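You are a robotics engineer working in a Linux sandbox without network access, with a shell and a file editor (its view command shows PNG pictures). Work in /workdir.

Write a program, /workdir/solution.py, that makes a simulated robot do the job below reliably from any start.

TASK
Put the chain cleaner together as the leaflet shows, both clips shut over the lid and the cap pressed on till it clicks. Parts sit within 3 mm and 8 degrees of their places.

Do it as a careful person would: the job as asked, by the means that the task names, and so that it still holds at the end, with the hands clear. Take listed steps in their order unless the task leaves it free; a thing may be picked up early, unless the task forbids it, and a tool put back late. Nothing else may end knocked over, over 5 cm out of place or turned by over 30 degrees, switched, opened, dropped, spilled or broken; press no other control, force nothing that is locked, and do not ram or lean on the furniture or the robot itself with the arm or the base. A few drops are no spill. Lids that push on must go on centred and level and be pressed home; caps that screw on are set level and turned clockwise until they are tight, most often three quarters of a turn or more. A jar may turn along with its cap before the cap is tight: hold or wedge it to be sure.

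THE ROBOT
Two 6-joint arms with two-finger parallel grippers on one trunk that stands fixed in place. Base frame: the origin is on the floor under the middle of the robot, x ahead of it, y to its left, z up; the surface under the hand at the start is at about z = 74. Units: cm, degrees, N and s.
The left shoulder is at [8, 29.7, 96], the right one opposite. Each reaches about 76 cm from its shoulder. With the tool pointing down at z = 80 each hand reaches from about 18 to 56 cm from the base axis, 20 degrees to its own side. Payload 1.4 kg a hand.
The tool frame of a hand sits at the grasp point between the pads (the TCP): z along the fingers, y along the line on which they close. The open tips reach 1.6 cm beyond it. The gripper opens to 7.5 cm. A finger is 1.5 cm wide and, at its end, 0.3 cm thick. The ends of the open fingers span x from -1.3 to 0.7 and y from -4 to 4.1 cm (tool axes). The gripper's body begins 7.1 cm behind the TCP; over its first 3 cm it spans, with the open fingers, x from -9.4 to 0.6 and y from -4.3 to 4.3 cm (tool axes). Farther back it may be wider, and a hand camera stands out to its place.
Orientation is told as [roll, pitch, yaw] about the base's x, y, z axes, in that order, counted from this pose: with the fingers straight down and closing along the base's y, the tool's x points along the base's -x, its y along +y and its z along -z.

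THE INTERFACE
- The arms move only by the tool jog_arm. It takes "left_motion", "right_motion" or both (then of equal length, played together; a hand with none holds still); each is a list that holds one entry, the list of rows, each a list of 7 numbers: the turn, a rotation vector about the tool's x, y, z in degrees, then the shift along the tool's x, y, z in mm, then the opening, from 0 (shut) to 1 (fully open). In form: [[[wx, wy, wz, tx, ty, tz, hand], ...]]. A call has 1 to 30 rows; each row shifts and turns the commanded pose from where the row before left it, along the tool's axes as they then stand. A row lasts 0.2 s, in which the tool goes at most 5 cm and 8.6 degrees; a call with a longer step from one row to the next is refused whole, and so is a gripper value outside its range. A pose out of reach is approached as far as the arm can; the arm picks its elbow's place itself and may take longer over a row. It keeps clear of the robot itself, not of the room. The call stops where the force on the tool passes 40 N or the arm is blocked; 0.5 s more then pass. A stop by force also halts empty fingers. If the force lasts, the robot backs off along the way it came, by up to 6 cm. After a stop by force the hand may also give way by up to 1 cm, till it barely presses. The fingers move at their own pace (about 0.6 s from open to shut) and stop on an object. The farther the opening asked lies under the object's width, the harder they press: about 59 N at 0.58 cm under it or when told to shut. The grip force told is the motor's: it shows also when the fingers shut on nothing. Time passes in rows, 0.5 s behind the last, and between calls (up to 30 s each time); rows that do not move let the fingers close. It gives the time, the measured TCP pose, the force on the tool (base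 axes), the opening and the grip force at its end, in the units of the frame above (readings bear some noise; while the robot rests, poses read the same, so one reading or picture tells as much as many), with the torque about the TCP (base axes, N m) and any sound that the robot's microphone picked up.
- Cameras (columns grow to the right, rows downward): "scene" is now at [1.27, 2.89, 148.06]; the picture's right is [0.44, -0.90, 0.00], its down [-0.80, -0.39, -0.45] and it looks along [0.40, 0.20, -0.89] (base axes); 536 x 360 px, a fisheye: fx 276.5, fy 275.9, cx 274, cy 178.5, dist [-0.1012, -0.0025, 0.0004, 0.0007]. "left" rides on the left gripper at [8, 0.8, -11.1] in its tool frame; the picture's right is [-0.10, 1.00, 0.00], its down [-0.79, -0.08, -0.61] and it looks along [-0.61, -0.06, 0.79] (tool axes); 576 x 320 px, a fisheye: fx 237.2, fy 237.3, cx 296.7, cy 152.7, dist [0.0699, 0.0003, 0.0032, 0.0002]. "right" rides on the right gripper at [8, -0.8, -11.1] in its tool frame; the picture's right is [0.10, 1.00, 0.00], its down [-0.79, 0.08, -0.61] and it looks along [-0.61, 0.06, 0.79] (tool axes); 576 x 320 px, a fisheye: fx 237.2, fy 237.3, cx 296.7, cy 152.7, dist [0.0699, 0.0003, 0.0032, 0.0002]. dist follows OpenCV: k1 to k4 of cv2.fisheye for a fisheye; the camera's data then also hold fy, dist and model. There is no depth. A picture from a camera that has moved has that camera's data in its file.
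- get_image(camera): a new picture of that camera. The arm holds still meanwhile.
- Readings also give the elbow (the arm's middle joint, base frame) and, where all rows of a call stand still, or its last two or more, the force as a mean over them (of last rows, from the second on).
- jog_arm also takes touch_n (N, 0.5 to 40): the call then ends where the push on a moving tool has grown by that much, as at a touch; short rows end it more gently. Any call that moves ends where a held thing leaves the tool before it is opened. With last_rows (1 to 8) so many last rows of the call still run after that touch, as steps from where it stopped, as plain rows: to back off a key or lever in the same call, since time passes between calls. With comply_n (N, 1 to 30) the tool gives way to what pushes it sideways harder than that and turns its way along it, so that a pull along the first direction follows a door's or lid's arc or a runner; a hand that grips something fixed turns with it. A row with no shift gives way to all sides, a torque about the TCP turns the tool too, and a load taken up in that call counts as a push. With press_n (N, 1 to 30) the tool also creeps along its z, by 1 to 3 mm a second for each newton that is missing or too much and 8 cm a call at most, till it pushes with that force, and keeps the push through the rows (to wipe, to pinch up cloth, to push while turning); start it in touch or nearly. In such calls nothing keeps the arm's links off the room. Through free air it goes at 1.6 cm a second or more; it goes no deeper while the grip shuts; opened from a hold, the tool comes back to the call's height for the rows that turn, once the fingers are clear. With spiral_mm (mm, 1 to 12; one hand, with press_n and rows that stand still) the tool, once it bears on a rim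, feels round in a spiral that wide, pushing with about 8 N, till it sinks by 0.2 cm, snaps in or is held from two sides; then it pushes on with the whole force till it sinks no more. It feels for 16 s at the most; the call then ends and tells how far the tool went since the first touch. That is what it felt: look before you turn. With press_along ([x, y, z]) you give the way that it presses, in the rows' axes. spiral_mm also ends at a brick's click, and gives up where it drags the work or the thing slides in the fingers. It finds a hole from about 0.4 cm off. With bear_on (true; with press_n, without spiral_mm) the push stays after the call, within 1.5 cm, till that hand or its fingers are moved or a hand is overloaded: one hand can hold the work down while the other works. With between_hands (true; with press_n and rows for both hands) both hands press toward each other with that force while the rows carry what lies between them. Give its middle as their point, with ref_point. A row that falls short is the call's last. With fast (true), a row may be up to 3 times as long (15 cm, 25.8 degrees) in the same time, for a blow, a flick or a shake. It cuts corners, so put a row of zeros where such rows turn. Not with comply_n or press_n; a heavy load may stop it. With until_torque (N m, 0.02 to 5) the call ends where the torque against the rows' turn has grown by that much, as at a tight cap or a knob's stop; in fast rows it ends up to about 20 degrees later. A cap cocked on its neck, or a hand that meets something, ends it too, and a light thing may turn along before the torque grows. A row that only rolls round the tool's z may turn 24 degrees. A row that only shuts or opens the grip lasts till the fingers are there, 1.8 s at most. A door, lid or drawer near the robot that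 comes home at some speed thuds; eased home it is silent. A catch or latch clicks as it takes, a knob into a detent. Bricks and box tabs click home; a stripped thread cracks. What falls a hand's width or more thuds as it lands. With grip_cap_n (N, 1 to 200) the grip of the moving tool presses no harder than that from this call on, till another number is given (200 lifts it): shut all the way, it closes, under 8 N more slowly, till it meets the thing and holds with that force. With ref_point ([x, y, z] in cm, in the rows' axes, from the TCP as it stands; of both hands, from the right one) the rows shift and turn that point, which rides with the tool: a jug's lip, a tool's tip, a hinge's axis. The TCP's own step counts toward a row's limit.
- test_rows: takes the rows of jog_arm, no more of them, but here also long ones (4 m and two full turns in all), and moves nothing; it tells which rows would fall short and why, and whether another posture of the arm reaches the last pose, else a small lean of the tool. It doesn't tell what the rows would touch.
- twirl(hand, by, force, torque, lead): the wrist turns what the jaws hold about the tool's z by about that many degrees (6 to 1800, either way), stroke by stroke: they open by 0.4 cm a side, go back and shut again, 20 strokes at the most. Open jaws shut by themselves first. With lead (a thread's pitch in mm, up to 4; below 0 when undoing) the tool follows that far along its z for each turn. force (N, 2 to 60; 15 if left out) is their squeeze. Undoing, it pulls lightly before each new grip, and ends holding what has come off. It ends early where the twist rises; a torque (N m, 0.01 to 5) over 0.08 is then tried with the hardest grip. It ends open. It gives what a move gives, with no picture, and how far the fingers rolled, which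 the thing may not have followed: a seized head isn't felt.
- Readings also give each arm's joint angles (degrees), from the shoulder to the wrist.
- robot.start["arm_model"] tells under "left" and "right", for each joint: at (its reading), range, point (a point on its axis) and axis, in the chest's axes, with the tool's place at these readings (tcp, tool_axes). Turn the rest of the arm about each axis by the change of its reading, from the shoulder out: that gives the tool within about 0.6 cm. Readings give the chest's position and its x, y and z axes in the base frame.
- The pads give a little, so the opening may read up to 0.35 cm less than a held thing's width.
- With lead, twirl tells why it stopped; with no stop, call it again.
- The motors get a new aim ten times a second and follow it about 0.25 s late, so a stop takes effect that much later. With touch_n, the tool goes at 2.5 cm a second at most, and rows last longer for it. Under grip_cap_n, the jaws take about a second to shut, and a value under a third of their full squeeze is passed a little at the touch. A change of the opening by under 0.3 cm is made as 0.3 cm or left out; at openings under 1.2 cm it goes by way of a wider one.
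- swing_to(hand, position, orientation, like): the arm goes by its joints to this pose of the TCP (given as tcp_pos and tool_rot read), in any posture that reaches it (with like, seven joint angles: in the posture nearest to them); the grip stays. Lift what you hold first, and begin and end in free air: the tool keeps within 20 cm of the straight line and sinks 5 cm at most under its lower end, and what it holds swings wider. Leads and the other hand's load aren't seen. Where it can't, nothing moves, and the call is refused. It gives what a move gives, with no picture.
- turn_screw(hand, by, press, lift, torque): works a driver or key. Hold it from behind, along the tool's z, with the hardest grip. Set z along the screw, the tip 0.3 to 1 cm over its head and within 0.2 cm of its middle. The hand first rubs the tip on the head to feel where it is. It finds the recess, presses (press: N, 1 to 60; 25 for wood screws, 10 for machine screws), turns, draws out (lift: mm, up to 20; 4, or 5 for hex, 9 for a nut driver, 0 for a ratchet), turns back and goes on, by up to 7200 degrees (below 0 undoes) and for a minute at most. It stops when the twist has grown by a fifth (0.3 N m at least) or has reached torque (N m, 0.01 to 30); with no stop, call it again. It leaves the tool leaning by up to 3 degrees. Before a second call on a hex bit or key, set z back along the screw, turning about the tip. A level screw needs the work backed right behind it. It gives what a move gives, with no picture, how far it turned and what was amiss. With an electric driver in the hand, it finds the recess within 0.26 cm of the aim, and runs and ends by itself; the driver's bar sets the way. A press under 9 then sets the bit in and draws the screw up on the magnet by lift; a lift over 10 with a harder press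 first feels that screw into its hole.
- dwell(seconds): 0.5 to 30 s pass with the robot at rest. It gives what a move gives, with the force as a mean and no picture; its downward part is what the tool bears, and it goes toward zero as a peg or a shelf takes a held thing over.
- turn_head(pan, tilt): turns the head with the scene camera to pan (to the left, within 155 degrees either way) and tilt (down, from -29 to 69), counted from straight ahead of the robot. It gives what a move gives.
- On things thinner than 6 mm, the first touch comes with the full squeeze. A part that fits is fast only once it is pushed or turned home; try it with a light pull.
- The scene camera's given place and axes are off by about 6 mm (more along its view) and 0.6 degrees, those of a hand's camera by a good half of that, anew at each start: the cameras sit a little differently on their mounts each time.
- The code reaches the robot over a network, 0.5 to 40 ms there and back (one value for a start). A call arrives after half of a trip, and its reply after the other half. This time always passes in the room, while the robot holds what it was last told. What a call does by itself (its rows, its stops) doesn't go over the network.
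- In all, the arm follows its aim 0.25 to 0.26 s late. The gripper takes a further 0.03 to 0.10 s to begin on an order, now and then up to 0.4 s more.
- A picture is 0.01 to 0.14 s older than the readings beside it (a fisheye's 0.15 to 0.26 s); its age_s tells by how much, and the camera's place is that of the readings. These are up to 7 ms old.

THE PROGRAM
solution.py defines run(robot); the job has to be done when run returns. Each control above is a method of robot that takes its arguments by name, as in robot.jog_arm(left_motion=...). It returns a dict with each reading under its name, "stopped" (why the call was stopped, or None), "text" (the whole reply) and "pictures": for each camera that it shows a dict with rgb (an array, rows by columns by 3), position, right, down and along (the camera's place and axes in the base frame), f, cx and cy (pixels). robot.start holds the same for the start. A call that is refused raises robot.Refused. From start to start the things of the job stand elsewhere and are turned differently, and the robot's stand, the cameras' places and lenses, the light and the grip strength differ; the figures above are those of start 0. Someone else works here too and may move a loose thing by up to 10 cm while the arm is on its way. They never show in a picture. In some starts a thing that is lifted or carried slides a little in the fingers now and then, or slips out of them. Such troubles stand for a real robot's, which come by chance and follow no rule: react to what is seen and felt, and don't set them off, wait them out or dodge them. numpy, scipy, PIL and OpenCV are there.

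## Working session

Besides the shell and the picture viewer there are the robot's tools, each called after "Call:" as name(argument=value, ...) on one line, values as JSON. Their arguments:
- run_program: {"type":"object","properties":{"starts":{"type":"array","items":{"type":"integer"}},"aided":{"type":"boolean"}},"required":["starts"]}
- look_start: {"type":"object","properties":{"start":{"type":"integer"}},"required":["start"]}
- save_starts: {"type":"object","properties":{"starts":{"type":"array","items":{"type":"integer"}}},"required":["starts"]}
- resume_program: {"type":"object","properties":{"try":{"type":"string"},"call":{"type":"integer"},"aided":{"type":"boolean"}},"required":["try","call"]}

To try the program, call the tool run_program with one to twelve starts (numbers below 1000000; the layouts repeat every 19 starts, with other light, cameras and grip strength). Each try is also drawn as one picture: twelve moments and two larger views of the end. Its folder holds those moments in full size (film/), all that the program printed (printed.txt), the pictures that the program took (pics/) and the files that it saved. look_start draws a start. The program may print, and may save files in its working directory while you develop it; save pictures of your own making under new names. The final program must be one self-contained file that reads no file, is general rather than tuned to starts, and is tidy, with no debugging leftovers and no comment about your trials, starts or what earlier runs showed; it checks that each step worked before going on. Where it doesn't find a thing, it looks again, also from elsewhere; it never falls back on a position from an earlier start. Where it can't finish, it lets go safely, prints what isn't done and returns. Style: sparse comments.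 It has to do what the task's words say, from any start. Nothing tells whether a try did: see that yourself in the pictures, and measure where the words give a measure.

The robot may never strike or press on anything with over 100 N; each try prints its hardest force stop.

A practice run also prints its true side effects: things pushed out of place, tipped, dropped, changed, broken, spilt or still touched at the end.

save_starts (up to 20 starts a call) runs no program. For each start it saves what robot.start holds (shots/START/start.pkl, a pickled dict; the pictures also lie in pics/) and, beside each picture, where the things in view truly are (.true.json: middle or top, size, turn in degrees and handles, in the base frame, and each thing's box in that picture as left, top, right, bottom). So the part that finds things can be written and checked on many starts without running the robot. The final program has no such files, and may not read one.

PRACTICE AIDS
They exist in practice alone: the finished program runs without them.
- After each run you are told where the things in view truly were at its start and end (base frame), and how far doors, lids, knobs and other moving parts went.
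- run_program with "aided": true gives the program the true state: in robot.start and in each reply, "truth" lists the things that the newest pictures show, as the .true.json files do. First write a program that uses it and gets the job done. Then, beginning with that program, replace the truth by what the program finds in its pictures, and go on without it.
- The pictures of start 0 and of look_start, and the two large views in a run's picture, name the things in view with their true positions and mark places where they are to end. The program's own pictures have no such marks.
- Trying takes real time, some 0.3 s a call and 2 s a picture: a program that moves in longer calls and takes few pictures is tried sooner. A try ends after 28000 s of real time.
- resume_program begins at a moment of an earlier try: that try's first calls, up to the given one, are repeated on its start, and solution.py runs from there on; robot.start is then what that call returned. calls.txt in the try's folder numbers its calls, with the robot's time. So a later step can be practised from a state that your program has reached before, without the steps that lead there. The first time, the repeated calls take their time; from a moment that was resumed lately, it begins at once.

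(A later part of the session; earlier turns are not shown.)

```bash
cd /workdir && cat src/g_world.py src/h_rig.py
```

```text
# ---------------------------------------------------------------- what is where

KINDS = {"tub": "tub", "magnet": "magnet", "sponge": "sponge", "brush 1": "brush", "paddle": "paddle",
         "brush 2": "brush", "handle": "handle", "lid": "lid", "cap": "cap"}
REST = {"brush": 1.65, "paddle": 1.65}
PERIOD = {"tub": 360, "handle": 360, "magnet": 0, "cap": 0}
PLAY = np.array([0.12, 0.1, 0.1, 0.2, 0.15, 0.15])


def spread(x, y, z, roll, pitch, yaw):
    return np.r_[x, y, z, np.radians([roll, pitch, yaw])]


def clip_pose(side, angle):
    return shift(HINGE[0], side * HINGE[1], HINGE[2]) @ turn(z=90 - 90 * side) @ turn(x=-angle)


class Thing:
    def __init__(self, name, kind):
        self.name, self.kind, self.parent, self.T, self.last = name, kind, None, None, None
        self.pads = self.width = None
        self.rest = REST.get(kind, 0.0)
        self.shape(MODELS[kind])

    def shape(self, solids):
        self.solids = [(solid, np.eye(4)) for solid in solids]

    def on_table(self, x, y, yaw):
        return shift(x, y, TABLE + self.rest) @ turn(z=yaw)

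    def cloud(self):
        return np.concatenate([apply(local, solid.cloud) for solid, local in self.solids])


class World:
    """Kalman filter over the errors of arms and cameras and the poses of the things."""

    def __init__(self, arms):
        self.arms, self.things = arms, {name: Thing(name, kind) for name, kind in KINDS.items()}
        self.mounts, self.wood, self.clips = {}, {}, {}
        lens = np.array([0.004, 0.002, 0.6, 0.6])
        blocks = {("mount", "scene"): spread(0.6, 0.6, 0.9, 0.6, 0.6, 0.6), ("lens", "scene"): lens}
        for hand in HANDS:
            blocks["arm", hand] = np.r_[[2.0] * 6, 0.1, 0.15, 0.5, 0.08, 0.03, 0.03, 0.06, 0.06, 0.05]
            blocks["play", hand], blocks["lens", hand] = PLAY, lens
            blocks["base", hand] = spread(0.3, 0.3, 0.3, 0.4, 0.6, 0.2)
            blocks["mount", hand] = spread(0.35, 0.35, 0.5, 0.4, 0.4, 0.4)
        blocks.update({name: np.zeros(6) for name in self.things})
        ends = np.cumsum([len(b) for b in blocks.values()])
        self.slot = {key: slice(end - len(b), end) for (key, b), end in zip(blocks.items(), ends)}
        self.P = np.diag(np.concatenate(list(blocks.values())) ** 2)
        self.x = np.zeros(len(self.P))
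        for hand in HANDS:
            self.x[self.slot["arm", hand]][9:] = (-0.35, -0.05, -0.03, -0.15, -0.17, -0.1)
        self.set_clips({1: 80, -1: 80})

    def set_clips(self, angles):
        self.clips.update(angles)
        self.things["tub"].solids[1:] = [(MODELS["clip"][0], clip_pose(s, a)) for s, a in self.clips.items()]

    def factors(self, hand, q, lag):
        return np.c_[np.eye(6), np.diag(self.arms[hand].kin.gravity(q))[:, 1:4], np.diag(lag.clip(-2.5, 2.5))]

    def joint_error(self, hand, q, lag, x=None):
        x = self.x if x is None else x
        return self.factors(hand, q, lag) @ x[self.slot["arm", hand]] + x[self.slot["play", hand]]

    def base(self, hand, x=None):
        foot = shift(*self.arms[hand].kin.foot, 92)
        return foot @ twist((self.x if x is None else x)[self.slot["base", hand]]) @ inv(foot), foot

    def frame(self, name, x=None):
        """Pose of a hand or a thing, and how the state moves it."""
        x = self.x if x is None else x
        if name is None:
            return np.eye(4), np.zeros((6, len(x)))
        if name in self.things:
            thing = self.things[name]
            T, J = self.frame(thing.parent, x)
            T = T @ thing.T @ twist(x[self.slot[name]])
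            J[:, self.slot[name]] = adjoint(T)
            return T, J
        arm = self.arms[name]
        A = self.factors(name, arm.q, arm.aim - arm.q)
        q = arm.q + A @ x[self.slot["arm", name]] + x[self.slot["play", name]]
        base, foot = self.base(name, x)
        J = np.zeros((6, len(x)))
        J[:, self.slot["play", name]] = arm.kin.jacobian(q, np.zeros(3))
        J[:, self.slot["arm", name]] = J[:, self.slot["play", name]] @ A
        J[:, self.slot["base", name]] = adjoint(foot)
        return base @ arm.kin.forward(q), J

    def pose(self, name):
        return self.frame(name)[0]

    def known(self, name):
        return name not in self.things or self.things[name].T is not None and self.known(self.things[name].parent)

    def root(self, name):
        """The hand or the loose thing that a thing rides with."""
        while name in self.things and self.things[name].parent is not None:
            name = self.things[name].parent
        return name

    def assembly(self, name):
        """The solids of a thing and of all that is fitted to it, with their poses in its frame."""
        fitted = [(child, thing) for child, thing in self.things.items() if thing.parent == name]
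        return self.things[name].solids + [(solid, thing.T @ T) for child, thing in fitted for solid, T in self.assembly(child)]

    def camera(self, picture, x=None):
        x = self.x if x is None else x
        name = picture.camera
        T, J = self.frame(None if name == "scene" else name, x)
        T = T @ (picture.given if name == "scene" else self.mounts[name]) @ twist(x[self.slot["mount", name]])
        J[:, self.slot["mount", name]] = adjoint(T)
        picture.lens = x[self.slot["lens", name]]
        return T, J

    def picture(self, camera, data):
        picture = Picture(data, self.wood.get(camera))
        picture.camera = camera
        self.wood.setdefault(camera, picture.wood)
        if camera in HANDS and camera not in self.mounts:
            self.mounts[camera] = inv(self.arms[camera].kin.forward(self.arms[camera].q)) @ picture.given
        return picture

    def fade(self, key, keep, sigma):
        s = self.slot[key]
        self.x[s] *= keep
        self.P[s] *= keep[:, None]
        self.P[:, s] *= keep
        self.P[s, s] += np.diag(sigma ** 2)

    def arm_moved(self, hand, travel, steered):
        keep = np.exp(-0.07 * np.minimum(steered, 1) - travel / 15)
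        self.fade(("play", hand), keep, PLAY * np.sqrt(1 - keep ** 2))

    def loosen(self, name, sigma, axes=np.eye(4)):
        A = adjoint(axes) * sigma
        self.P[self.slot[name], self.slot[name]] += A @ A.T

    def put(self, name, parent, T, sigma):
        self.things[name].parent, self.things[name].T = parent, T
        self.fade(name, np.zeros(6), sigma)

    def hand_over(self, name, parent, symmetry=np.eye(4)):
        """Lets a thing ride with another parent, from where it is now."""
        (T, J), (B, JB) = self.frame(name), self.frame(parent)
        T = T @ symmetry
        F = np.eye(len(self.x))
        F[self.slot[name]] = adjoint(inv(T)) @ (J - JB)
        self.P = F @ self.P @ F.T
        self.things[name].parent, self.things[name].T = parent, inv(B) @ T

    def bodies(self, x=None):
        """Every solid whose place is known: owner, solid, pose and Jacobian."""
        out = []
        for name, thing in self.things.items():
            if self.known(name):
                T, J = self.frame(name, x)
                out += [(name, solid, T @ local, J) for solid, local in thing.solids]
        for hand, arm in self.arms.items():
            T, J = self.frame(hand, x)
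            out += [(hand, MODELS[part][0], T @ shift(y=side * arm.width / 2), J)
                    for part, side in (("finger+", 1), ("finger-", -1), ("palm", 0))]
        return out

    @staticmethod
    def visible(picture, camera, bodies, k, creases=True):
        """Edge points of body k in view: place, outward direction, whether against another colour."""
        _, solid, T, _ = bodies[k]
        eye = camera[:3, 3]
        p, out, outline = solid.edges(apply(inv(T), eye), creases and solid.colour in ("blue", "grey"))
        spacing = 0.17 * picture.focal[0] / np.linalg.norm(apply(T, solid.centre) - eye)
        keep = picture.shows(picture.project(apply(inv(camera) @ T, p)))
        keep &= np.arange(len(p)) % max(1, int(2 / spacing)) == 0
        p, out, outline = p[keep], out[keep], outline[keep]
        gap = 0.17 * 2 / spacing
        rays = np.concatenate([apply(T, p + d * out) - eye for d in (0, gap, -gap)])
        hidden, same = np.zeros(len(p), bool), np.zeros(len(p), bool)
        for j, (_, other, B, _) in enumerate(bodies):
            t = other.hit(apply(inv(B), eye), rays @ B[:3, :3]).reshape(3, -1)
            hidden |= (t[0] < 1) | (t[1] < 0.98) | ((t[2] < 0.98) & (j != k))
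            if other.colour == solid.colour or other.colour in SHINY and solid.colour in SHINY:
                same |= np.isfinite(t[1])
        hidden |= same & (solid.colour not in ("blue", "grey", "yellow") or not creases)
        return p[~hidden], out[~hidden], (outline & ~same)[~hidden]

    @staticmethod
    def image_of(picture, T, p, out):
        uv = picture.project(apply(T, p))
        return uv, unit(picture.project(apply(T, p + 0.01 * out)) - uv)

    @staticmethod
    def match(picture, camera, mine, others, window, on_wood=False):
        """Slides the silhouette of some bodies over the colours. Gives score, shift and share in view."""
        corners = np.concatenate([picture.project(apply(inv(camera) @ T, solid.corners)) for _, solid, T, _ in mine])
        low, high = corners.min(0), corners.max(0)
        if (high < 0).any() or (low > picture.size).any() or (high - low).max() > 600:
            return 0.0, np.zeros(2), 0.0
        step = max(0.7, np.sqrt(np.prod(high - low + 1) / 1100))
        n = int(np.ceil(window / step))
        wide = np.dstack(np.meshgrid(*[np.arange(a - (n + 4) * step, b + (n + 5) * step, step) for a, b in zip(low, high)]))
        grid = wide[n:len(wide) - n, n:wide.shape[1] - n]
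        rays = picture.ray(grid.reshape(-1, 2)) @ camera[:3, :3].T
        depth = np.array([solid.hit(apply(inv(T), camera[:3, 3]), rays @ T[:3, :3]) for _, solid, T, _ in mine + others])
        depth = depth.reshape(-1, *grid.shape[:2])
        whole, shown = np.isfinite(depth[:len(mine)]).any(0), picture.shows(grid)
        inside = [whole & shown & (depth.argmin(0) == k) for k in range(len(mine))]
        ring = ndimage.binary_dilation(whole, iterations=4) & ~ndimage.binary_dilation(whole) & shown
        for (_, solid, _, _), d in zip(others, depth[len(mine):]):
            if on_wood or solid.colour in (None, mine[0][1].colour):
                ring &= np.isinf(d)
        if np.sum(inside) < 8:
            return 0.0, np.zeros(2), 0.0

        def total(colour, mask):
            return cv2.matchTemplate(sample(picture.likeness(colour), wide), np.float32(mask), cv2.TM_CCORR)

        fill = sum(total(b[1].colour, mask) for b, mask in zip(mine, inside)) / np.sum(inside)
        around = total("wood" if on_wood else mine[0][1].colour, ring) / max(ring.sum(), 1)
        score = fill * (around if on_wood else 1 - around)
        d = np.mgrid[-n:n + 1, -n:n + 1]
        best = np.unravel_index((score * np.exp(-0.04 * (d * d).sum(0) / (n * n + 1))).argmax(), score.shape)
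        return float(score[best]), (np.array(best[::-1]) - n) * step, np.sum(inside) / whole.sum()

    def rows(self, picture, view, body, p, normal):
        """Image of edge points, and how the state moves them along their normals."""
        (camera, JC), (_, _, T, J) = view, body
        spot = apply(T, p)
        local = apply(inv(camera), spot)
        uv = picture.project(local)
        pull = np.stack([((picture.project(local + 1e-3 * e) - uv) * normal).sum(1) for e in np.eye(3)], 1) * 1e3
        pull = pull @ camera[:3, :3].T
        rows = np.c_[pull, np.cross(spot, pull)] @ (J - JC)
        for i, e in enumerate(np.eye(4), self.slot["lens", picture.camera].start):
            rows[:, i] = ((picture.project(local, picture.lens + 1e-3 * e) - uv) * normal).sum(1) * 1e3
        return uv, rows

    def fit(self, picture, names, slide=True):
        """Fits the named things to a picture. Gives the new state, and each one's share of edges found
        (None where it is out of view)."""
        x, seen, offsets = self.x, {}, {}
        view, bodies = self.camera(picture), self.bodies()
        groups = {name: [k for k, b in enumerate(bodies) if b[0] == name and b[1].colour] for name in names}
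        for name, which in groups.items():
            centre = np.tile(bodies[which[0]][1].centre, (2, 1))
            rows = self.rows(picture, view, bodies[which[0]], centre, np.eye(2))[1]
            doubt = np.sqrt(np.diag(rows @ self.P @ rows.T).max())
            offsets[name] = np.zeros(2)
            if slide and doubt > 1.5:
                others = [b for b in bodies if b[0] != name]
                score, offset, _ = self.match(picture, view[0], [bodies[k] for k in which], others, min(3 * doubt + 2, 45))
                offsets[name] = offset * (score > 0.3)
        for n, reach in enumerate((5, 4, 3, 2, 1.5, 1.5)):
            view, bodies, found = self.camera(picture, x), self.bodies(x), {}
            for name, which in groups.items():
                parts = []
                for k in which:
                    if n in (0, 1, 3):
                        seen[k] = self.visible(picture, view[0], bodies, k, creases=n > 2)
                    p, out, outline = seen[k]
                    if len(p):
                        normal = self.image_of(picture, inv(view[0]) @ bodies[k][2], p, out)[1]
                        uv, rows = self.rows(picture, view, bodies[k], p, normal)
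                        lead = offsets[name] * (n == 0)
                        miss, weight = picture.find_edges(uv + lead, normal, reach, bodies[k][1].colour, outline)
                        parts.append((rows, miss + normal @ lead, weight, outline, normal, uv))
                if parts:
                    found[name] = [np.concatenate(column) for column in zip(*parts)]
            new, P = self.solve(x, found, reach, trust=n == 0)
            x, step = new, new - x
        share = dict.fromkeys(names)
        for name, (rows, miss, weight, outline, *_) in found.items():
            good = (weight > 0.2) & (np.abs(miss - rows @ step) < 1)
            if outline.sum() > 9:
                share[name] = good[outline].sum() / (outline.sum() + 3)
        self.found = found  #D
        return x, P, share

    def solve(self, x, found, reach, trust):
        step = np.zeros(len(x))
        for n in range(3):
            H, g = np.zeros_like(self.P), np.zeros(len(x))
            for rows, miss, weight, outline, normal, _ in found.values():
                if n or not trust:
                    weight = weight / (1 + ((miss - rows @ step) / (0.3 * reach)) ** 2) ** (1 + (n > 0))
                weight = weight * np.where(outline, 1, 0.5)
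                weight = weight / (0.3 * reach) ** 2 / (1 + weight.sum() / 80)
                # Blur swells or shifts a whole outline; that must not pass for distance.
                bias = np.c_[0.25 * outline, 0.1 * normal]
                B, R = bias * weight[:, None], rows * weight[:, None]
                R -= B @ np.linalg.solve(np.eye(3) + bias.T @ B, B.T @ rows)
                H += R.T @ rows
                g += R.T @ miss
            P = np.linalg.solve(np.eye(len(x)) + self.P @ H, self.P)
            step = self.x - x + P @ (g + H @ (x - self.x))
        return x + step, (P + P.T) / 2

    def accept(self, x, P):
        self.x, self.P = x.copy(), P
        for name, thing in self.things.items():
            if thing.T is not None:
                thing.T = thing.T @ twist(self.x[self.slot[name]])
            self.x[self.slot[name]] = 0


# ---------------------------------------------------------------- moving and looking

PARK = np.array([-45, -5, 100, 85, 90, 0.0])
OPEN = 7.5
# How far each joint trails its command, moving down (row 0) and up (row 1) in angle.
LAG = np.array([[-0.45, -1.9, -1.0, -1.3, -1.0, -0.8], [0.45, 1.4, 0.9, 1.0, 1.0, 0.8]])
STIFFNESS = np.array([80, 80, 80, 10, 10, 10.0])  # N m / rad


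class Stopped(Failed):
    """A move ended early."""


class Arm:
    def __init__(self, start, hand):
        self.kin = Kinematics(start, hand)
        self.q = self.kin.read(start, hand)
        self.aim, self.width, self.opening = self.q.copy(), start[hand + "_gripper_width"], OPEN
        self.lag = LAG.copy()


def between(A, B, step=1.0, angle=4.0):
    r, d = rotvec(A[:3, :3].T @ B[:3, :3]), B[:3, 3] - A[:3, 3]
    n = int(max(np.linalg.norm(d) / step, np.degrees(np.linalg.norm(r)) / angle)) + 1
    return [pose(A[:3, :3] @ rot(r * t), A[:3, 3] + d * t) for t in np.arange(1, n + 1) / n]


def rows_through(poses, opening):
    steps = [inv(a) @ b for a, b in zip(poses, poses[1:])]
    return [[*map(float, np.r_[np.degrees(rotvec(s[:3, :3])), 10 * s[:3, 3]]), opening / OPEN] for s in steps]


class Rig:
    def __init__(self, robot):
        self.robot = robot
        self.arms = {hand: Arm(robot.start, hand) for hand in HANDS}
        self.world = World(self.arms)
        self.reply, self.still, self.heard = robot.start, True, ""

    def note(self, reply):
        self.reply = reply
        self.heard += " ".join(line for line in reply["text"].split("\n") if line.startswith("heard"))
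        for hand, arm in self.arms.items():
            q = arm.kin.read(reply, hand)
            self.world.arm_moved(hand, np.maximum(np.abs(q - arm.q) - 0.06, 0), 0)
            arm.q, arm.width = q, reply[hand + "_gripper_width"]

    def send(self, hand, aims, opening=None, pause=0, **options):
        """Plays joint commands as rows of tool steps."""
        arm = self.arms[hand]
        arm.opening = arm.opening if opening is None else float(np.clip(opening, 0, OPEN))
        aims = np.clip([arm.aim] + list(aims), arm.kin.low + 0.3, arm.kin.high - 0.3)
        poses = [arm.kin.forward(arm.aim)]
        for aim in aims[1:]:
            poses += between(poses[-1], arm.kin.forward(aim), 4.5, 8)
        rows = rows_through(poses + poses[-1:] * pause, arm.opening)
        self.world.arm_moved(hand, 0, np.abs(np.diff(aims, axis=0)).sum(0))
        arm.aim, self.still = aims[-1], pause >= 2
        for i in range(0, len(rows), 30):
            self.note(self.robot.jog_arm(**{hand + "_motion": [rows[i:i + 30]]}, **options))
            if self.reply["stopped"] or "out of reach" in self.reply["text"]:
                arm.aim, self.still = arm.q.copy(), False
                raise Stopped(f"the {hand} arm stopped: {self.reply['stopped'] or 'out of reach'}")

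    def joints(self, hand):
        """True joint angles as far as they are known."""
        arm = self.arms[hand]
        return arm.q + self.world.joint_error(hand, arm.q, arm.aim - arm.q)

    def solve(self, hand, T, margin=0.0):
        """True joint angles for a true pose, or None where the readings could not get there."""
        kin = self.arms[hand].kin
        q = kin.inverse(inv(self.world.base(hand)[0]) @ T, -6)
        if q is None:
            return None
        read = q - self.world.joint_error(hand, q, np.zeros(6))
        free = (read > kin.low + 1.5 + margin) & (read < kin.high - 1.5 - margin)
        return q if free.all() and 23 + 2 * margin < read[2] < 168 - margin and read[0] < 80 - margin else None

    def hindrance(self, hand, path, opening):
        """Asks what would stop the arm along a path: nothing, the other arm or something else."""
        arm = self.arms[hand]
        path = [path[i] for i in np.unique(np.linspace(0, len(path) - 1, 29).round().astype(int))]
        aims = [arm.aim] + [q - self.world.joint_error(hand, q, np.zeros(6)) + (0.5, 0, 1.5, 0, 0, 0) for q in path]
        try:
            reply = self.robot.test_rows(**{hand + "_motion": [rows_through([arm.kin.forward(q) for q in aims], opening)]})
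        except self.robot.Refused:
            return "refused"
        return None if "fall short" not in reply["text"] else "arm" if "the other arm" in reply["text"] else "body"

    def follow(self, hand, path, opening=None, free=True, least=0.1, **options):
        """Leads the true joints along a path. Each command runs ahead by the joint's friction, and
        comes back at the end, so that the joint does not creep on."""
        arm = self.arms[hand]
        at, aim, aims = self.joints(hand), arm.aim.copy(), []
        way, moved = np.zeros(6, int), np.zeros(6, bool)

        def command(q, lag):
            return q - self.world.joint_error(hand, q, lag) + lag

        for q in path:
            go = np.abs(q - at) > least
            way, at, moved = np.where(go, q > at, way), np.where(go, q, at), moved | go
            aim = np.where(go, command(at, arm.lag[way, np.arange(6)]), aim)
            aims.append(aim)
        self.send(hand, aims + [aim] * 3 + [np.where(moved, command(at, arm.lag.mean(0)), aim)], opening, 1, **options)
        self.still = True
        if free:
            arm.lag[way, np.arange(6)] += 0.25 * moved * np.clip(at - self.joints(hand), -0.6, 0.6)
            arm.lag = np.clip(arm.lag, LAG - 0.9, LAG + 0.9)

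    def bear_down(self, hand, force, local):
        """Pushes straight down with a point on the tool, by commanding the joints past where they are."""
        arm = self.arms[hand]
        point = apply(arm.kin.forward(arm.q), np.array(local))
        give = np.degrees(arm.kin.jacobian(arm.q, point)[2] * -force * 1.8 / np.pi / STIFFNESS)
        aim = arm.q + give + arm.lag.mean(0) + np.clip(give, -1, 1) * (arm.lag[1] - arm.lag[0]) / 2
        self.send(hand, np.linspace(arm.aim, aim, 5)[1:], pause=4)

    def straight(self, hand, poses, step):
        """Joint angles along straight lines through the poses."""
        poses, goals = poses[:1], poses[1:]
        for goal in goals:
            poses += between(poses[-1], goal, step, 4 * step)
        path = [self.solve(hand, T, -1) for T in poses[1:]]
        if path[-1] is None:
            raise Failed(f"the {hand} hand cannot reach there")
        return [q for q in path if q is not None]

    def line(self, hand, goals, step=0.8, **options):
        self.follow(hand, self.straight(hand, [self.world.pose(hand)] + goals, step), **options)

    def tool_at(self, hand, q):
        return self.world.base(hand)[0] @ self.arms[hand].kin.forward(q)

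    def joint_path(self, hand, goals):
        """Joint angles, a row apart, that ease from goal to goal."""
        kin, path = self.arms[hand].kin, [self.joints(hand)]
        for goal in goals:
            start = path[-1]
            n = int(1.3 * max(len(between(kin.forward(start), kin.forward(goal), 3.0, 7)), np.abs(goal - start).max() / 7)) + 1
            t = np.arange(1, n + 1) / n
            path += list(start + np.outer(t - np.sin(2 * np.pi * t) / (4 * np.pi), goal - start))
        return path[1:]

    def grip(self, hand, opening, force=None):
        options = {} if force is None else {"grip_cap_n": force}
        self.send(hand, [], opening, pause=4 if force is None else 8, **options)

    def turn_head(self, pan, tilt):
        self.note(self.robot.turn_head(pan=pan, tilt=tilt))
        self.still = False

    def look(self, camera):
        if not self.still:
            self.note(self.robot.dwell(seconds=0.5))
            self.still = True
        return self.world.picture(camera, self.robot.get_image(camera=camera)["pictures"][camera])
```

```bash
cd /workdir && cat src/i_find.py src/j_plan.py; cat show.py raw.py lg.sh ed.py off.py
```

```text
# ---------------------------------------------------------------- finding things

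CELLS = np.moveaxis(np.mgrid[10:90.0, -50:70.0], 0, 2)
CELLS = np.dstack([CELLS, np.full(CELLS.shape[:2], TABLE)])
SURE = {"paddle": 1.15}


def in_reach(p):
    return (p[..., 0] > 17) & (p[..., 0] < 84) & (p[..., 1] > -38) & (p[..., 1] < 58)


class Finder:
    """Searches pictures for the things, and maps what else stands on the table."""

    def __init__(self, world):
        self.world = world
        self.bare = np.zeros(CELLS.shape[:2], bool)
        self.seen, self.paper = self.bare.copy(), self.bare.copy()
        self.eye = self.room = None

    def covered(self, eye, bodies):
        rays = (CELLS - eye).reshape(-1, 3)
        hidden = sum(np.isfinite(solid.hit(apply(inv(T), eye), rays @ T[:3, :3])) for _, solid, T, _ in bodies)
        return ndimage.binary_dilation(hidden.reshape(self.bare.shape) > 0, np.ones((3, 3)), 2)

    def map(self, picture):
        camera = self.world.camera(picture)[0]
        uv = picture.project(apply(inv(camera), CELLS))
        free = picture.shows(uv, 6) & (unit(CELLS - camera[:3, 3])[..., 2] < -0.5)
        free &= ~self.covered(camera[:3, 3], self.world.bodies())
        self.bare |= free & (sample(picture.likeness("table"), uv) > 0.5)
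        if picture.camera == "scene":
            self.eye = camera[:3, 3]
            self.seen |= free
            self.paper |= free & (sample(picture.likeness("paper"), uv) > 0.5)
        self.build()

    def explain(self, name):
        self.seen &= ~self.covered(self.eye, [b for b in self.world.bodies() if b[0] == name])
        self.build()

    def build(self):
        """Large white patches are upright sheets; whatever else is not table counts as low."""
        clutter = ndimage.binary_opening(self.seen & ~self.bare, np.ones((2, 2)))
        sheets = ndimage.label(ndimage.binary_closing(self.paper & ~self.bare, iterations=3) & clutter)[0]
        large = np.bincount(sheets.ravel())[sheets] * (sheets > 0) > 130
        tall = ndimage.binary_dilation(ndimage.binary_fill_holes(large), iterations=3, mask=clutter)
        self.room = [ndimage.distance_transform_edt(~m) - ndimage.distance_transform_edt(m) for m in (clutter, tall)]

    def clearance(self, p):
        """Distance of points from the clutter."""
        at = (p[:, :2] - CELLS[0, 0, :2])[:, ::-1]
        low, tall = (sample(np.float32(room), at) for room in self.room)
        return np.minimum(np.maximum(low, p[:, 2] - TABLE - 4.2), np.maximum(tall + 0.15 * (p[:, 2] - TABLE), p[:, 2] - TABLE - 28))

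    def blind_spots(self):
        """Places all over the table, beginning with those where most is unexplained."""
        table = ndimage.binary_closing(self.bare, iterations=5) & in_reach(CELLS)
        doubt, spots = ndimage.gaussian_filter(np.float32(table & ~self.bare), 3) + 1e-3 * table, []
        while doubt.max() > 5e-4 and len(spots) < 10:
            spots.append(CELLS[np.unravel_index(doubt.argmax(), doubt.shape)])
            doubt[np.linalg.norm(CELLS - spots[-1], axis=2) < 14] = 0
        return spots

    def seeds(self, picture, camera, thing, rest, others, count):
        """Places on the table where a patch of the thing's colour lies."""
        solid = thing.solids[0][0]
        centre = apply(rest, solid.centre)
        uv = np.moveaxis(np.mgrid[:picture.size[1], :picture.size[0]][::-1], 0, 2)[::2, ::2]
        spots = on_plane(camera, picture.ray(uv), TABLE + centre[2])
        usable = in_reach(spots) & picture.shows(uv)
        if not usable.any():
            return []
        size = min(solid.radius, 0.4 * solid.radius + 0.6) * picture.focal[0] / (camera[2, 3] - TABLE) / 1.3
        like = np.max([picture.likeness(s.colour) for s, _ in self.world.assembly(thing.name) if s.radius >= solid.radius], 0)
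        wood = picture.likeness("wood")
        response = cv2.GaussianBlur(like, (0, 0), 0.5 * size) * cv2.GaussianBlur(wood, (0, 0), 2 * size + 1)
        response = response[::2, ::2] * usable
        peaks = (response == ndimage.maximum_filter(response, 2 * int(0.6 * size + 1) + 1)) & (response > 0.05)
        spots = spots[peaks][np.argsort(-response[peaks])]
        for _, other, T, _ in others:
            spots = spots[~(other.hit(apply(inv(T), camera[:3, 3]), (spots - camera[:3, 3]) @ T[:3, :3]) < 1.1)]
        return spots[:count]

    def rate(self, picture, camera, thing, T, others, window):
        """Score of a pose on the table, and the pose slid to where it fits best."""
        mine = [(None, solid, T @ local, None) for solid, local in self.world.assembly(thing.name)]
        centre = apply(T, mine[0][1].centre)
        scale = picture.focal[0] / np.linalg.norm(centre - camera[:3, 3])
        score, offset, share = self.world.match(picture, camera, mine, others, window * scale, on_wood=True)
        moved = on_plane(camera, picture.ray(picture.project(apply(inv(camera), centre)) + offset), centre[2])
        return score * min(1.0, 0.3 + share), shift(*(moved - centre)) @ T

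    def settle(self, picture, camera, thing, T, others, period):
        """The best few turns and shifts of a pose on the table, with their scores."""
        def turned(T, angle, window):
            return self.rate(picture, camera, thing, shift(*T[:3, 3]) @ turn(z=angle) @ shift(*-T[:3, 3]) @ T, others, window)

        tries = [turned(T, a, 0.4 + 0.5 * thing.solids[0][0].radius) for a in np.arange(0, max(min(period, 180), 1), 22.5)]
        scores = np.array([score for score, _ in tries])
        peaks = (scores >= np.maximum(np.roll(scores, 1), np.roll(scores, -1))) & (scores > max(0.2, 0.88 * scores.max()))
        out = []
        for i in np.flatnonzero(peaks)[:3]:
            for flip in (0, 180) if period == 360 else (0,):
                best = turned(tries[i][1], flip, 1.0)
                for angle in (10, 5, 2.5) if period else ():
                    best = max([best] + [turned(best[1], a, 0.5) for a in (-angle, angle)], key=lambda t: t[0])
                out.append(best)
        return out

    def search(self, picture, name, count=4):
        """Poses on the table at which the picture may show the thing, best first."""
        thing, camera = self.world.things[name], self.world.camera(picture)[0]
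        others = [b for b in self.world.bodies() if b[0] != name and self.world.root(b[0]) != name]
        found = []
        rest, period = shift(z=thing.rest), PERIOD.get(thing.kind, 180)
        for spot in self.seeds(picture, camera, thing, rest, others, count):
            if all(np.linalg.norm(spot[:2] - T[:2, 3]) > 0.8 * thing.solids[0][0].radius for _, T in found):
                found += self.settle(picture, camera, thing, shift(*spot[:2], TABLE) @ rest, others, period)
        return sorted(found, key=lambda t: -t[0])

    def identify(self, picture, name):
        """Takes the thing into the world if a hand's picture shows it beyond doubt."""
        world, thing = self.world, self.world.things[name]
        before, best = (world.x.copy(), world.P.copy(), thing.parent, thing.T), (SURE.get(thing.kind, 1.35),)
        for score, T in self.search(picture, name)[:4]:
            if score > 0.42 and np.linalg.norm(T[:3, 3] - picture.given[:3, 3]) < 46:
                world.put(name, None, T, spread(2, 2, 0.01, 0.1, 0.1, 6))
                x, P, share = world.fit(picture, [name], slide=False)
                others = [b for b in world.bodies(x) if b[0] != name and world.root(b[0]) != name]
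                quality = (share[name] or 0) + self.rate(picture, world.camera(picture, x)[0], thing, world.frame(name, x)[0], others, 0)[0]
                say("      identify", name, T[:2, 3], round(yaw_of(T)), round(score, 2), round(quality, 2))  #D
                if quality > best[0]:
                    best = quality, T, x, P
        world.x, world.P, thing.parent, thing.T = before
        if len(best) > 1:
            thing.parent, thing.T = None, best[1]
            world.accept(*best[2:])
            self.explain(name)
        return len(best) > 1


# ---------------------------------------------------------------- planning

AROUND = range(0, 360, 15)
# Ways to grip: point in the thing, how far the tips go past it, width, turns of the tool, cost.
# The first one, with its first turn, is the grip for fitting the part.
WHEEL_GRIPS = [((0, 0, 1.25), 0.4, 1.8, (0,), 0), ((0, 0, 0.1), 0.6, 3.3, (90, 270), 1)]
GRIPS = {
    "tub": [((-2.7, 0, 4.2), 0.6, 4.4, (0, 180), 0), ((3.6, 0, 4.3), 0.6, 4.4, (0, 180), 1.5)],
    "magnet": [((0, 0, 1.75), 0.45, 1.6, (270,), 0)],
    "sponge": [((0, 0, 4.85), 0.45, 3.6, (0,), 0), ((0, 0, 4.2), 0.6, 2.0, (90,), 0.3)],
    "brush": WHEEL_GRIPS,
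    "paddle": WHEEL_GRIPS,
    "handle": [((0, 0.3, 1.1), 0.7, 2.1, (270, 90), 0)],
    "lid": [((-1.5, 0, 2.0), 0.6, 4.4, (0,), 0), ((0, 0, 3.4), 0.4, 1.3, AROUND[:12], 1.5)],
    "cap": [((0, 0, 0.75), 0.45, 2.1, (0,), 0)],
}
FITTING_TILTS = {"magnet": (-8, 0), "handle": (-3, 5), "sponge": (0, 15), "lid": (0, 12), "cap": (0, 15)}
TILTS = (0, 15, 30, 40, 48, 56, 64, -15)
LENS = (8.4, 0, -12)
BALLS = np.array([[*LENS, 2.4], [3.5, 0, -12, 2.2], [-4.4, 0, -9.5, 5.2], [-4.4, 0, -15, 4.2]])
FINGER_BALLS = np.array([[0, 0.2, 0.9, 0.9], [-0.9, 0.4, -1, 1.6], [-1.2, 1.1, -4.3, 2.2], [-4, 0.9, -3.8, 2.0], [-8, 1.2, -5.2, 2.1]])


def grasp(point, depth, yaw, tilt):
    return shift(*point) @ turn(z=yaw) @ turn(y=-tilt) @ pose(DOWN) @ shift(z=depth - 1.6)


def symmetries(kind):
    turns = [turn(z=a) for a in {0: AROUND, 180: (0, 180), 360: (0,)}[PERIOD.get(kind, 180)]]
    return [S @ turn(y=-a) for S in turns for a in TILTS] if kind in REST else turns


def other(hand):
    return HANDS[hand == "left"]


def home(q):
    return np.r_[min(q[0], 50), PARK[1:5], q[5]]


class Pick:
    def __init__(self, cost, hand, symmetry, grip, width):
        self.cost, self.hand, self.symmetry, self.grip, self.width = cost, hand, symmetry, grip, width
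        self.opening = min(OPEN, width + 1.7)


class Planner:
    def __init__(self, rig, finder):
        self.rig, self.world, self.finder = rig, rig.world, finder
        self.random = np.random.default_rng(0)
        self.fingers = [MODELS[name][0].cloud for name in ("finger+", "finger-")]

    def obstacles(self, *without):
        return [b for b in self.world.bodies() if b[0] not in HANDS + without and self.world.root(b[0]) not in without]

    @staticmethod
    def distance(p, obstacles):
        d = np.full(len(p), 9.0)
        for _, solid, T, _ in obstacles:
            near = np.linalg.norm(p - apply(T, solid.centre), axis=1) < solid.radius + 7
            if near.any():
                d[near] = np.minimum(d[near], solid.distance(apply(inv(T), p[near])))
        return d

    def balls(self, hand, q, width):
        """The arm and hand as spheres: centres and radii."""
        _, joints, T = self.rig.arms[hand].kin.chain(q)
        own = np.concatenate([BALLS] + [(FINGER_BALLS + (0, width / 2, 0, 0)) * (1, s, 1, 1) for s in (-1, 1)])
        links = np.concatenate([np.linspace(a, b, 6)[1:] for a, b in zip(joints[1:5], joints[2:])])
        return apply(self.world.base(hand)[0], np.r_[apply(T, own[:, :3]), links]), np.r_[own[:, 3], np.full(len(links), 4.2)]

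    def present(self, hand):
        return self.balls(hand, self.rig.joints(hand), self.rig.arms[hand].width)

    @staticmethod
    def apart(a, b):
        return (np.linalg.norm(a[0][:, None] - b[0], axis=2) - a[1][:, None] - b[1]).min()

    def near_body(self, hand, q):
        centres, radii = self.balls(hand, q, OPEN)
        return q[2] > 142 or q[0] > 70 or (centres[:14, 0] - radii[:14]).min() < 17

    def strain(self, hand, T, margin=2.0):
        """Joint angles for a pose and a cost that grows toward the joints' limits, or None."""
        q = self.rig.solve(hand, T, margin)
        if q is None:
            return None
        kin = self.rig.arms[hand].kin
        room = np.r_[np.minimum(q - kin.low, kin.high - q), q[2] - 25, 150 - q[2], 75 - q[0]].clip(0)
        return q, np.exp(-room / 8).sum() + (abs(q[4] - 90) / 70) ** 2 + (q[5] / 170) ** 2

    def hand_cost(self, hand, T, opening, obstacles, near_body=np.inf, margin=0.3):
        """Cost of bringing the hand down to a pose; infinite where it would not fit."""
        found = self.strain(hand, T)
        if found is None or self.rig.solve(hand, shift(z=4) @ T) is None:
            return np.inf
        tips = np.concatenate([apply(T @ shift(y=s * opening / 2), cloud) for s, cloud in zip((1, -1), self.fingers)])
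        centres, radii = (np.delete(v, np.s_[4:14], 0) for v in self.balls(hand, found[0], opening))
        fine = min(self.distance(tips + (0, 0, up), obstacles).min() for up in (0, 2))
        coarse = (np.minimum(self.distance(centres, obstacles), centres[:, 2] - TABLE) - radii).min()
        clutter = min(self.finder.clearance(tips).min(), (self.finder.clearance(centres) - radii).min())
        if fine < margin or coarse < 0.2 or tips[:, 2].min() < TABLE + 0.1 or clutter < -2.5:
            return np.inf
        return (found[1] + (tilt_of(T) / 45) ** 2 + 1.5 * max(0, 1.2 - fine) + max(0, 1.5 - coarse)
                + 1.2 * max(0, 1.5 - clutter) + (near_body if self.near_body(hand, found[0]) else 0))

    def permitted(self, hand, T, opening):
        ends = [self.rig.solve(hand, shift(z=up) @ T, -2) for up in (4, -0.3)]
        if ends[0] is None or ends[1] is None:
            return False
        path = self.rig.joint_path(hand, [home(ends[0])] + ends)
        return not any(self.near_body(hand, q) for q in ends) or self.rig.hindrance(hand, path, opening) in (None, "arm")

    def picks(self, name, hand, fitting, count=1, at=None):
        """Ways to take a thing, best first."""
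        thing = self.world.things[name]
        at, obstacles, out = self.world.pose(name) if at is None else at, self.obstacles(name), []
        for i, (point, depth, width, yaws, cost) in enumerate(GRIPS[thing.kind][:1 if fitting else None]):
            rolls = thing.kind in REST
            tilts = FITTING_TILTS.get(thing.kind, (0,)) if fitting or (rolls and i == 0) else TILTS
            for symmetry in [np.eye(4)] if rolls and i else symmetries(thing.kind):
                for yaw in yaws[:1 if fitting else None]:
                    for k, tilt in enumerate(tilts):
                        T = at @ symmetry @ grasp(point, depth, yaw, tilt)
                        low = apply(T, np.array([[0.55, 0, 1.6], [-0.55, 0, 1.6]]))[:, 2].min()
                        T = shift(z=max(0, TABLE + 0.28 - low)) @ T
                        pick = Pick(cost + 0.4 * k * fitting, hand, symmetry, inv(at @ symmetry) @ T, width)
                        pick.cost += self.hand_cost(hand, T, pick.opening, obstacles, np.inf if fitting else 1.5, 0.0 if thing.parent else 0.3)
                        out.append(pick)
        out = sorted((p for p in out if p.cost < np.inf), key=lambda p: p.cost)[:40]
        return list(islice((p for p in out if self.permitted(hand, at @ p.symmetry @ p.grip, p.opening)), count))
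< truncated lines 276-284 >
...b" and thing.T is not None and thing.parent is None
                and self.distance(zone, [b for b in self.obstacles() if b[0] == name]).min() < 1.6]

    def work_cost(self, tub):
        """How awkward it is to fit the parts with the tub in this pose."""
        offset = tub[:2, 3] - self.rig.arms["left"].kin.foot
        radius, azimuth = np.linalg.norm(offset), np.degrees(np.arctan2(offset[1], offset[0]))
        room = self.finder.clearance(self.work_zone(tub)).min()
        return (((radius - 31) / 6) ** 2 + ((azimuth + 24) / 16) ** 2 + (wrap(yaw_of(tub) - azimuth) / 12) ** 2
                + 4 * max(0, 2 - room) + 3 * max(0, 35.5 - tub[0, 3]))

    def work_pose(self):
        foot = self.rig.arms["left"].kin.foot
        poses = [shift(*foot, TABLE) @ turn(z=a) @ shift(x=r) for a in range(-44, 5, 4) for r in np.arange(27, 40, 1.5)]
        poses = sorted(poses, key=self.work_cost)[:60]
        return min(poses, key=lambda T: self.work_cost(T) + 1.5 * len(self.in_the_way(T)))

    def spots(self, name, tub):
        """Free places on the table near the left arm, best first: cost and pose."""
        thing, obstacles, out = self.world.things[name], self.obstacles(name), []
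        zone, cloud = self.work_zone(tub), thing.cloud()[::3]
        foot = self.rig.arms["left"].kin.foot
        for x, y in np.mgrid[24:56:2.5, -14:52:2.5].reshape(2, -1).T:
            radius = np.linalg.norm((x, y) - foot)
            for yaw in range(0, min(PERIOD.get(thing.kind, 180), 360) or 1, 30) if 24 < radius < 49 else ():
                T = thing.on_table(x, y, yaw)
                p = apply(T, cloud)
                room = min(self.finder.clearance(p * (1, 1, 0)).min() - 1, np.linalg.norm(p[:, None, :2] - zone[:, :2], axis=2).min() - 0.5)
                if room > 1.5:
                    room = min(room, self.distance(p, obstacles).min())
                if room > 1.5:
                    out.append((((radius - 36) / 11) ** 2 + 0.5 * max(0, 4.5 - room), T))
        return sorted(out, key=lambda t: t[0])

    def transfer(self, name, goals, then_fit):
        """The best way to carry a thing to one of the goals: a pick, and the pose in which it is put down."""
        thing, obstacles = self.world.things[name], self.obstacles(name)
        picks = sorted((p for hand in HANDS for p in self.picks(name, hand, False, 8)), key=lambda p: p.cost)
        turns = np.arange(0, 360, PERIOD.get(thing.kind, 180) or 30)
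        best = (np.inf, None, None)
        for cost, goal in goals:
            if not picks or cost + picks[0].cost > best[0]:
                break
            ways = []
            for pick in picks:
                for T in (goal @ turn(z=a) @ pick.symmetry for a in turns):
                    found = self.strain(pick.hand, T @ pick.grip)
                    if found is not None:
                        ways.append((pick.cost + found[1], pick, T))
            for _, pick, T in sorted(ways, key=lambda w: w[0])[:3]:
                total = cost + pick.cost + 0.7 * self.hand_cost(pick.hand, T @ pick.grip, pick.opening, obstacles)
                if total < best[0] and then_fit:
                    total += min([p.cost for p in self.picks(name, "left", True, at=goal)] + [8])
                if total < best[0]:
                    best = total, pick, T
        return best

    def set_down(self, name, goals):
        """The best of the goals for a thing as it is held."""
        thing, obstacles = self.world.things[name], self.obstacles(name)
        turns, ways = np.arange(0, 360, PERIOD.get(thing.kind, 180) or 30), []
        for cost, goal in goals:
            for T in (goal @ turn(z=a) for a in turns):
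                found = self.strain(thing.parent, T @ inv(thing.T))
                ways += [] if found is None else [(cost + found[1], cost, T)]
        ways = [(cost + self.hand_cost(thing.parent, T @ inv(thing.T), thing.width + 1.5, obstacles), T)
                for _, cost, T in sorted(ways, key=lambda w: w[0])[:60]]
        return min(ways + [(1e3, None)], key=lambda w: w[0])[1]

    def room(self, centres, radii, obstacles):
        free = np.minimum(self.distance(centres, obstacles), self.finder.clearance(centres))
        return (np.minimum(free, centres[:, 2] - TABLE) - radii).min()

    def view(self, hand, target, wish, opening=OPEN, keep_clear=(), blockers=(), aside=0):
        """Joint angles from which the hand's camera sees a point well. wish gives the cost of a direction."""
        mount, obstacles, now = self.world.mounts[hand], self.obstacles(), self.rig.joints(hand)
        low, high = np.array([(19, -360, 17, -100, 12, -aside), (36, 720, 88, 100, 22, aside)])

        def judge(choice):
            distance, azimuth, elevation, roll, above, beside = choice
            sight = turn(z=azimuth) @ turn(y=elevation - 90) @ turn(z=roll) @ pose(DOWN)
            eye = shift(*target) @ sight @ shift(z=-distance)
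            found = self.strain(hand, eye @ turn(x=beside) @ turn(y=above) @ shift(*-mount[:3, 3]), 4)
            if found is None:
                return np.inf, None, choice
            (q, cost), eye = found, eye[:3, 3]
            balls = self.balls(hand, q, opening)
            fault = max(0, 3.3 - self.room(*balls, obstacles)) + 3 * self.near_body(hand, q)
            fault += max([0] + [2.6 - self.apart(balls, b) for b in keep_clear])
            fault += sum(3 * (solid.hit(apply(inv(T), eye), (target - eye)[None] @ T[:3, :3])[0] < 1) for _, solid, T, _ in blockers)
            cost += distance / 6 + wish(sight[:3, 2]) + np.abs(q - now).sum() / 400 + (beside / 60) ** 2
            return cost + 4 * fault, q if fault < 0.6 else None, choice

        found = [judge(self.random.uniform(low, high)) for _ in range(500)]
        for size in (1, 1, 0.6, 0.6, 0.3, 0.3) if keep_clear else (0.6,):
            found = sorted(found, key=lambda t: t[0])[:10]
            found += [judge(np.clip(self.random.normal(choice, size * np.array([3, 20, 8, 20, 3, 12])), low, high))
                      for _, _, choice in found for _ in range(12)]
        say("      view", min(found, key=lambda t: t[0])) if keep_clear else 0  #D
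        return min([t[:2] for t in found if t[1] is not None] + [(np.inf, None)], key=lambda t: t[0])

    def route(self, hand, goal, opening, shun):
        """A joint path to the goal that keeps clear of the table's things, and its distance from the other arm."""
        rig, start = self.rig, self.rig.joints(hand)
        kin, obstacles, width = rig.arms[hand].kin, self.obstacles(hand), rig.arms[hand].width if opening is None else opening
        held = [apply(thing.T, thing.cloud()[::4]) for thing in self.world.things.values() if thing.parent == hand]
        base, partner = self.world.base(hand)[0], self.present(other(hand))

        def room(q):
            centres, radii = self.balls(hand, q, width)
            for cloud in held:
                centres, radii = np.r_[centres, apply(base @ kin.forward(q), cloud)], np.r_[radii, np.zeros(len(cloud))]
            return self.room(centres, radii, obstacles), self.apart((centres, radii), partner)

        def raised(q, height):
            T = base @ kin.forward(q)
            up = rig.solve(hand, shift(z=max(0, TABLE + height - T[2, 3])) @ T)
            return [] if up is None or T[2, 3] > TABLE + height - 1 else [up]

        ends, best = (room(start)[0], room(goal)[0]), (-np.inf,)
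        for vias in ([], raised(start, 12) + raised(goal, 12), raised(start, 18) + raised(goal, 18),
                     raised(start, 14) + [home(start)] + raised(goal, 14), raised(start, 14) + [home(goal)] + raised(goal, 14),
                     raised(start, 14) + [home(start), home(goal)] + raised(goal, 14), [home(start), home(goal)]):
            path = rig.joint_path(hand, vias + [goal])
            gone = np.r_[0, np.cumsum(np.linalg.norm(np.diff([kin.forward(q)[:3, 3] for q in path], axis=0), axis=1))]
            needed = np.minimum(3.0, np.minimum(ends[0] + 0.3 * gone, ends[1] + 0.3 * (gone[-1] - gone)) - 0.4)
            free, apart = np.array([room(q) for q in path]).T
            worth, apart = min(0, (free - needed).min()), apart.min()
            if worth > best[0] and (apart < 8 or any(self.near_body(hand, q) for q in path)):
                hindrance = rig.hindrance(hand, path, width)
                worth, apart = worth - 50 * (hindrance not in (None, "arm")), min(apart, -5) if hindrance == "arm" else apart
            worth += shun * min(0, apart - 1.8)
            if worth > best[0]:
                best = worth, path, apart
            if worth == 0:
                break
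        say("      route", hand, round(best[0], 1), len(best[1]), round(best[2], 1)) if best[0] < 0 else 0  #D
        return best[1:]
from off import *
# show.py run start names scale calls...
run,n,names,sc=sys.argv[1],int(sys.argv[2]),sys.argv[3].split(','),float(sys.argv[4]); want=list(map(int,sys.argv[5:])); w=mkworld(n); ims=[]
names=[x.replace('_',' ') for x in names]; raw='raw' in names
for e in load(run,n):
    if e[0]=='pic' and e[5] in want:
        restore(w,e[6] if len(e)>6 else e[3],True); pic=w.picture(e[1],e[2]); cam=w.camera(pic)[0]; B=w.bodies()
        im=cv2.resize((255*(e[2]['rgb'][...,::-1]/255.)**0.7).astype(np.uint8),None,fx=sc,fy=sc,interpolation=cv2.INTER_CUBIC)
        for k,b in enumerate(B):
            if b[0] in names and b[1].colour and not raw:
                p,o,ol=w.visible(pic,cam,B,k)
                for u,l in zip((pic.project(apply(inv(cam)@b[2],p))+.5)*sc-.5,ol): cv2.circle(im,(int(round(u[0])),int(round(u[1]))),1 if sc>3 else 0,(0,255,0) if l else (0,200,255),-1)
        pad=int(([x[1:] for x in names if x[0]=='+']+[22])[0])
        if w.known(names[0]):
            U=pic.project(apply(inv(cam)@w.pose(names[0]),w.things[names[0]].cloud() if names[0] in w.things else box(-1,1,-2,2,0,1.6)))
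            a=(np.maximum(U.min(0)-pad,0)*sc).astype(int); b=((U.max(0)+pad)*sc).astype(int); im=im[a[1]:b[1],a[0]:b[0]]
        if im.size==0: continue
        if e[1]!='scene': im=cv2.rotate(im,cv2.ROTATE_180)
        im=np.ascontiguousarray(im); cv2.putText(im,str(e[5]),(2,12),0,.45,(0,0,255),1); ims.append(im)
H=max(i.shape[0] for i in ims); rows=[[]]
for i in ims:
    if sum(j.shape[1] for j in rows[-1])+i.shape[1]>1400 and rows[-1]: rows.append([])
    rows[-1].append(i)
rows=[np.hstack([np.pad(i,((0,max(j.shape[0] for j in r)-i.shape[0]+2),(0,2),(0,0))) for i in r]) for r in rows]; W=max(r.shape[1] for r in rows)
cv2.imwrite('tmp/s.png',np.vstack([np.pad(r,((0,0),(0,W-r.shape[1]),(0,0))) for r in rows]))
from off import *
# raw.py run start scale calls... : whole pictures
run,n,sc=sys.argv[1],int(sys.argv[2]),float(sys.argv[3]); want=list(map(int,sys.argv[4:])); ims=[]
for e in load(run,n):
    if e[0]=='pic' and e[5] in want:
        im=cv2.resize((255*(e[2]['rgb'][...,::-1]/255.)**0.8).astype(np.uint8),(int(576*sc),int(320*sc)),interpolation=cv2.INTER_CUBIC)
        if e[1]!='scene': im=cv2.rotate(im,cv2.ROTATE_180)
        im=np.ascontiguousarray(im); cv2.putText(im,f'{e[5]} {e[1]}',(2,12),0,.45,(0,0,255),1); ims.append(im)
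k=max(1,int(1400/ims[0].shape[1]))
while len(ims)%k and len(ims)>k: ims.append(ims[0]*0)
cv2.imwrite('tmp/s.png',np.vstack([np.hstack(ims[i:i+k]) for i in range(0,len(ims),k)]))
#!/bin/bash
# lg.sh run_start : compact log
grep -v '^      \[[0-9]*\] [lr]\|identify\|view \|<checkpoint\|DOWN\|IN?\|MOVED\|took\|^  File\|^    [a-z~].*(.*)$\|^ *~\|^ *^' /workdir/runs/$1/log.txt | cut -c1-${2:-110} | awk '{printf "%s | ", $0; if ($0 ~ /SEATED|FAILED|CLIP|STEP prep/) print ""}' | sed 's/  */ /g'; echo
def sub(p,*pairs):
    p='/workdir/src/'+p if '/' not in p else p; s=open(p).read()
    for a,b in zip(pairs[::2],pairs[1::2]):
        assert s.count(a)==1,(p,a,s.count(a)); s=s.replace(a,b)
    open(p,'w').write(s)
import time,pickle,sys,importlib
from core import *
import core
np.set_printoptions(precision=2,suppress=True,linewidth=190)
class A: pass
def mkworld(n):
    s=pickle.load(open(f'shots/{n%19}/start.pkl','rb')); arms={}
    for h in HANDS:
        a=A(); a.kin=Kinematics(s,h); a.q=a.kin.read(s,h); a.aim=a.q.copy(); a.width=7.5; arms[h]=a
    return World(arms)
def replay(run,n,w):
    for e in pickle.load(open(f'runs/{run}_start{n}/log.pkl','rb')):
        if e[0]=='go':
            a=w.arms[e[1]]; q=a.kin.read(e[3],e[1]); u=a.kin.inverse(e[2])
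            if u is None or np.abs(u-q).max()>4: u=q
            w.arm_moved(e[1],np.abs(q-a.q),np.abs(u-a.aim)); a.q,a.aim=q,u; a.width=e[3][e[1]+'_gripper_width']
        elif e[0]=='pic': yield w.picture(e[1],e[2]),e[4]
TR={'cleaner tub':'tub','round magnet':'magnet','sponge':'sponge','brush':'brush','paddle':'paddle','cleaner lid':'lid','black handle':'handle','filler':'cap'}
def truth(lay):
    out={};b=0
    for t in lay:
        for k,v in TR.items():
            if k in t['name']:
                if v=='brush': b+=1; v=f'brush {b}'
                T=shift(*t['centre'][:2],74+REST.get(KINDS[v],0))@turn(z=t['yaw'])
                out[v]=T@shift(y=1.1) if v=='tub' else T
    return out
LAY=pickle.load(open('lay.pkl','rb'))
def draw(w,pic,names,sc=4,pad=8,gam=0.7,rot180=True):
    cam=w.camera(pic)[0]; B=w.bodies(); im=cv2.resize((255*(pic.rgb[...,::-1]/255.).clip(0,1)**gam).astype(np.uint8),None,fx=sc,fy=sc,interpolation=cv2.INTER_CUBIC); U=[]
    for k,b in enumerate(B):
        if b[0] in names and b[1].colour:
            p,o,ol=w.visible(pic,cam,B,k); uv=pic.project(apply(inv(cam)@b[2],p)); U.append(uv)
            for u,l in zip((uv+.5)*sc-.5,ol): cv2.circle(im,(int(round(u[0])),int(round(u[1]))),1 if sc>3 else 0,(0,255,0) if l else (0,200,255),-1)
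    U=np.concatenate(U) if U else []
    if len(U) and pad is not None:
        a=(np.maximum(U.min(0)-pad,0).astype(int)*sc).astype(int); b=((U.max(0)+pad).astype(int)*sc).astype(int); im=im[a[1]:b[1],a[0]:b[0]]
    elif pad is not None: return im[:0]
    return cv2.rotate(im,cv2.ROTATE_180) if rot180 and pic.camera!='scene' else im
from geo import sheet

def restore(w,snap,full=False):
    for h,(q,aim,wd) in snap['arms'].items():
        a=w.arms[h]; w.arm_moved(h,np.abs(q-a.q),np.abs(aim-getattr(a,'aim',aim))); a.q,a.aim,a.width=q,aim,wd
    if full:
        w.x,w.P=snap['x'].copy(),snap['P'].astype(float); w.wood=dict(snap['wood']); w.mounts=dict(snap['mounts']); w.set_clips(snap['clips'])
        for n,(p,T) in snap['things'].items(): w.things[n].parent,w.things[n].T=p,T
def load(run,n): return pickle.load(open(f'runs/{run}_start{n}/log.pkl','rb'))
def pics(run,n,w,full=False):
    for e in load(run,n):
        if e[0]=='pic':
            restore(w,e[3],full); yield w.picture(e[1],e[2]),e[4],e[5]
def survey(n):
    return [e for e in pickle.load(open(f"runs/{'006' if n<10 else '007'}_start{n}/log.pkl",'rb')) if e[0]=='pic']
core.say=lambda *a:None
class FakeRobot:
    def __init__(s,n): s.start=pickle.load(open(f'shots/{n%19}/start.pkl','rb'))
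```

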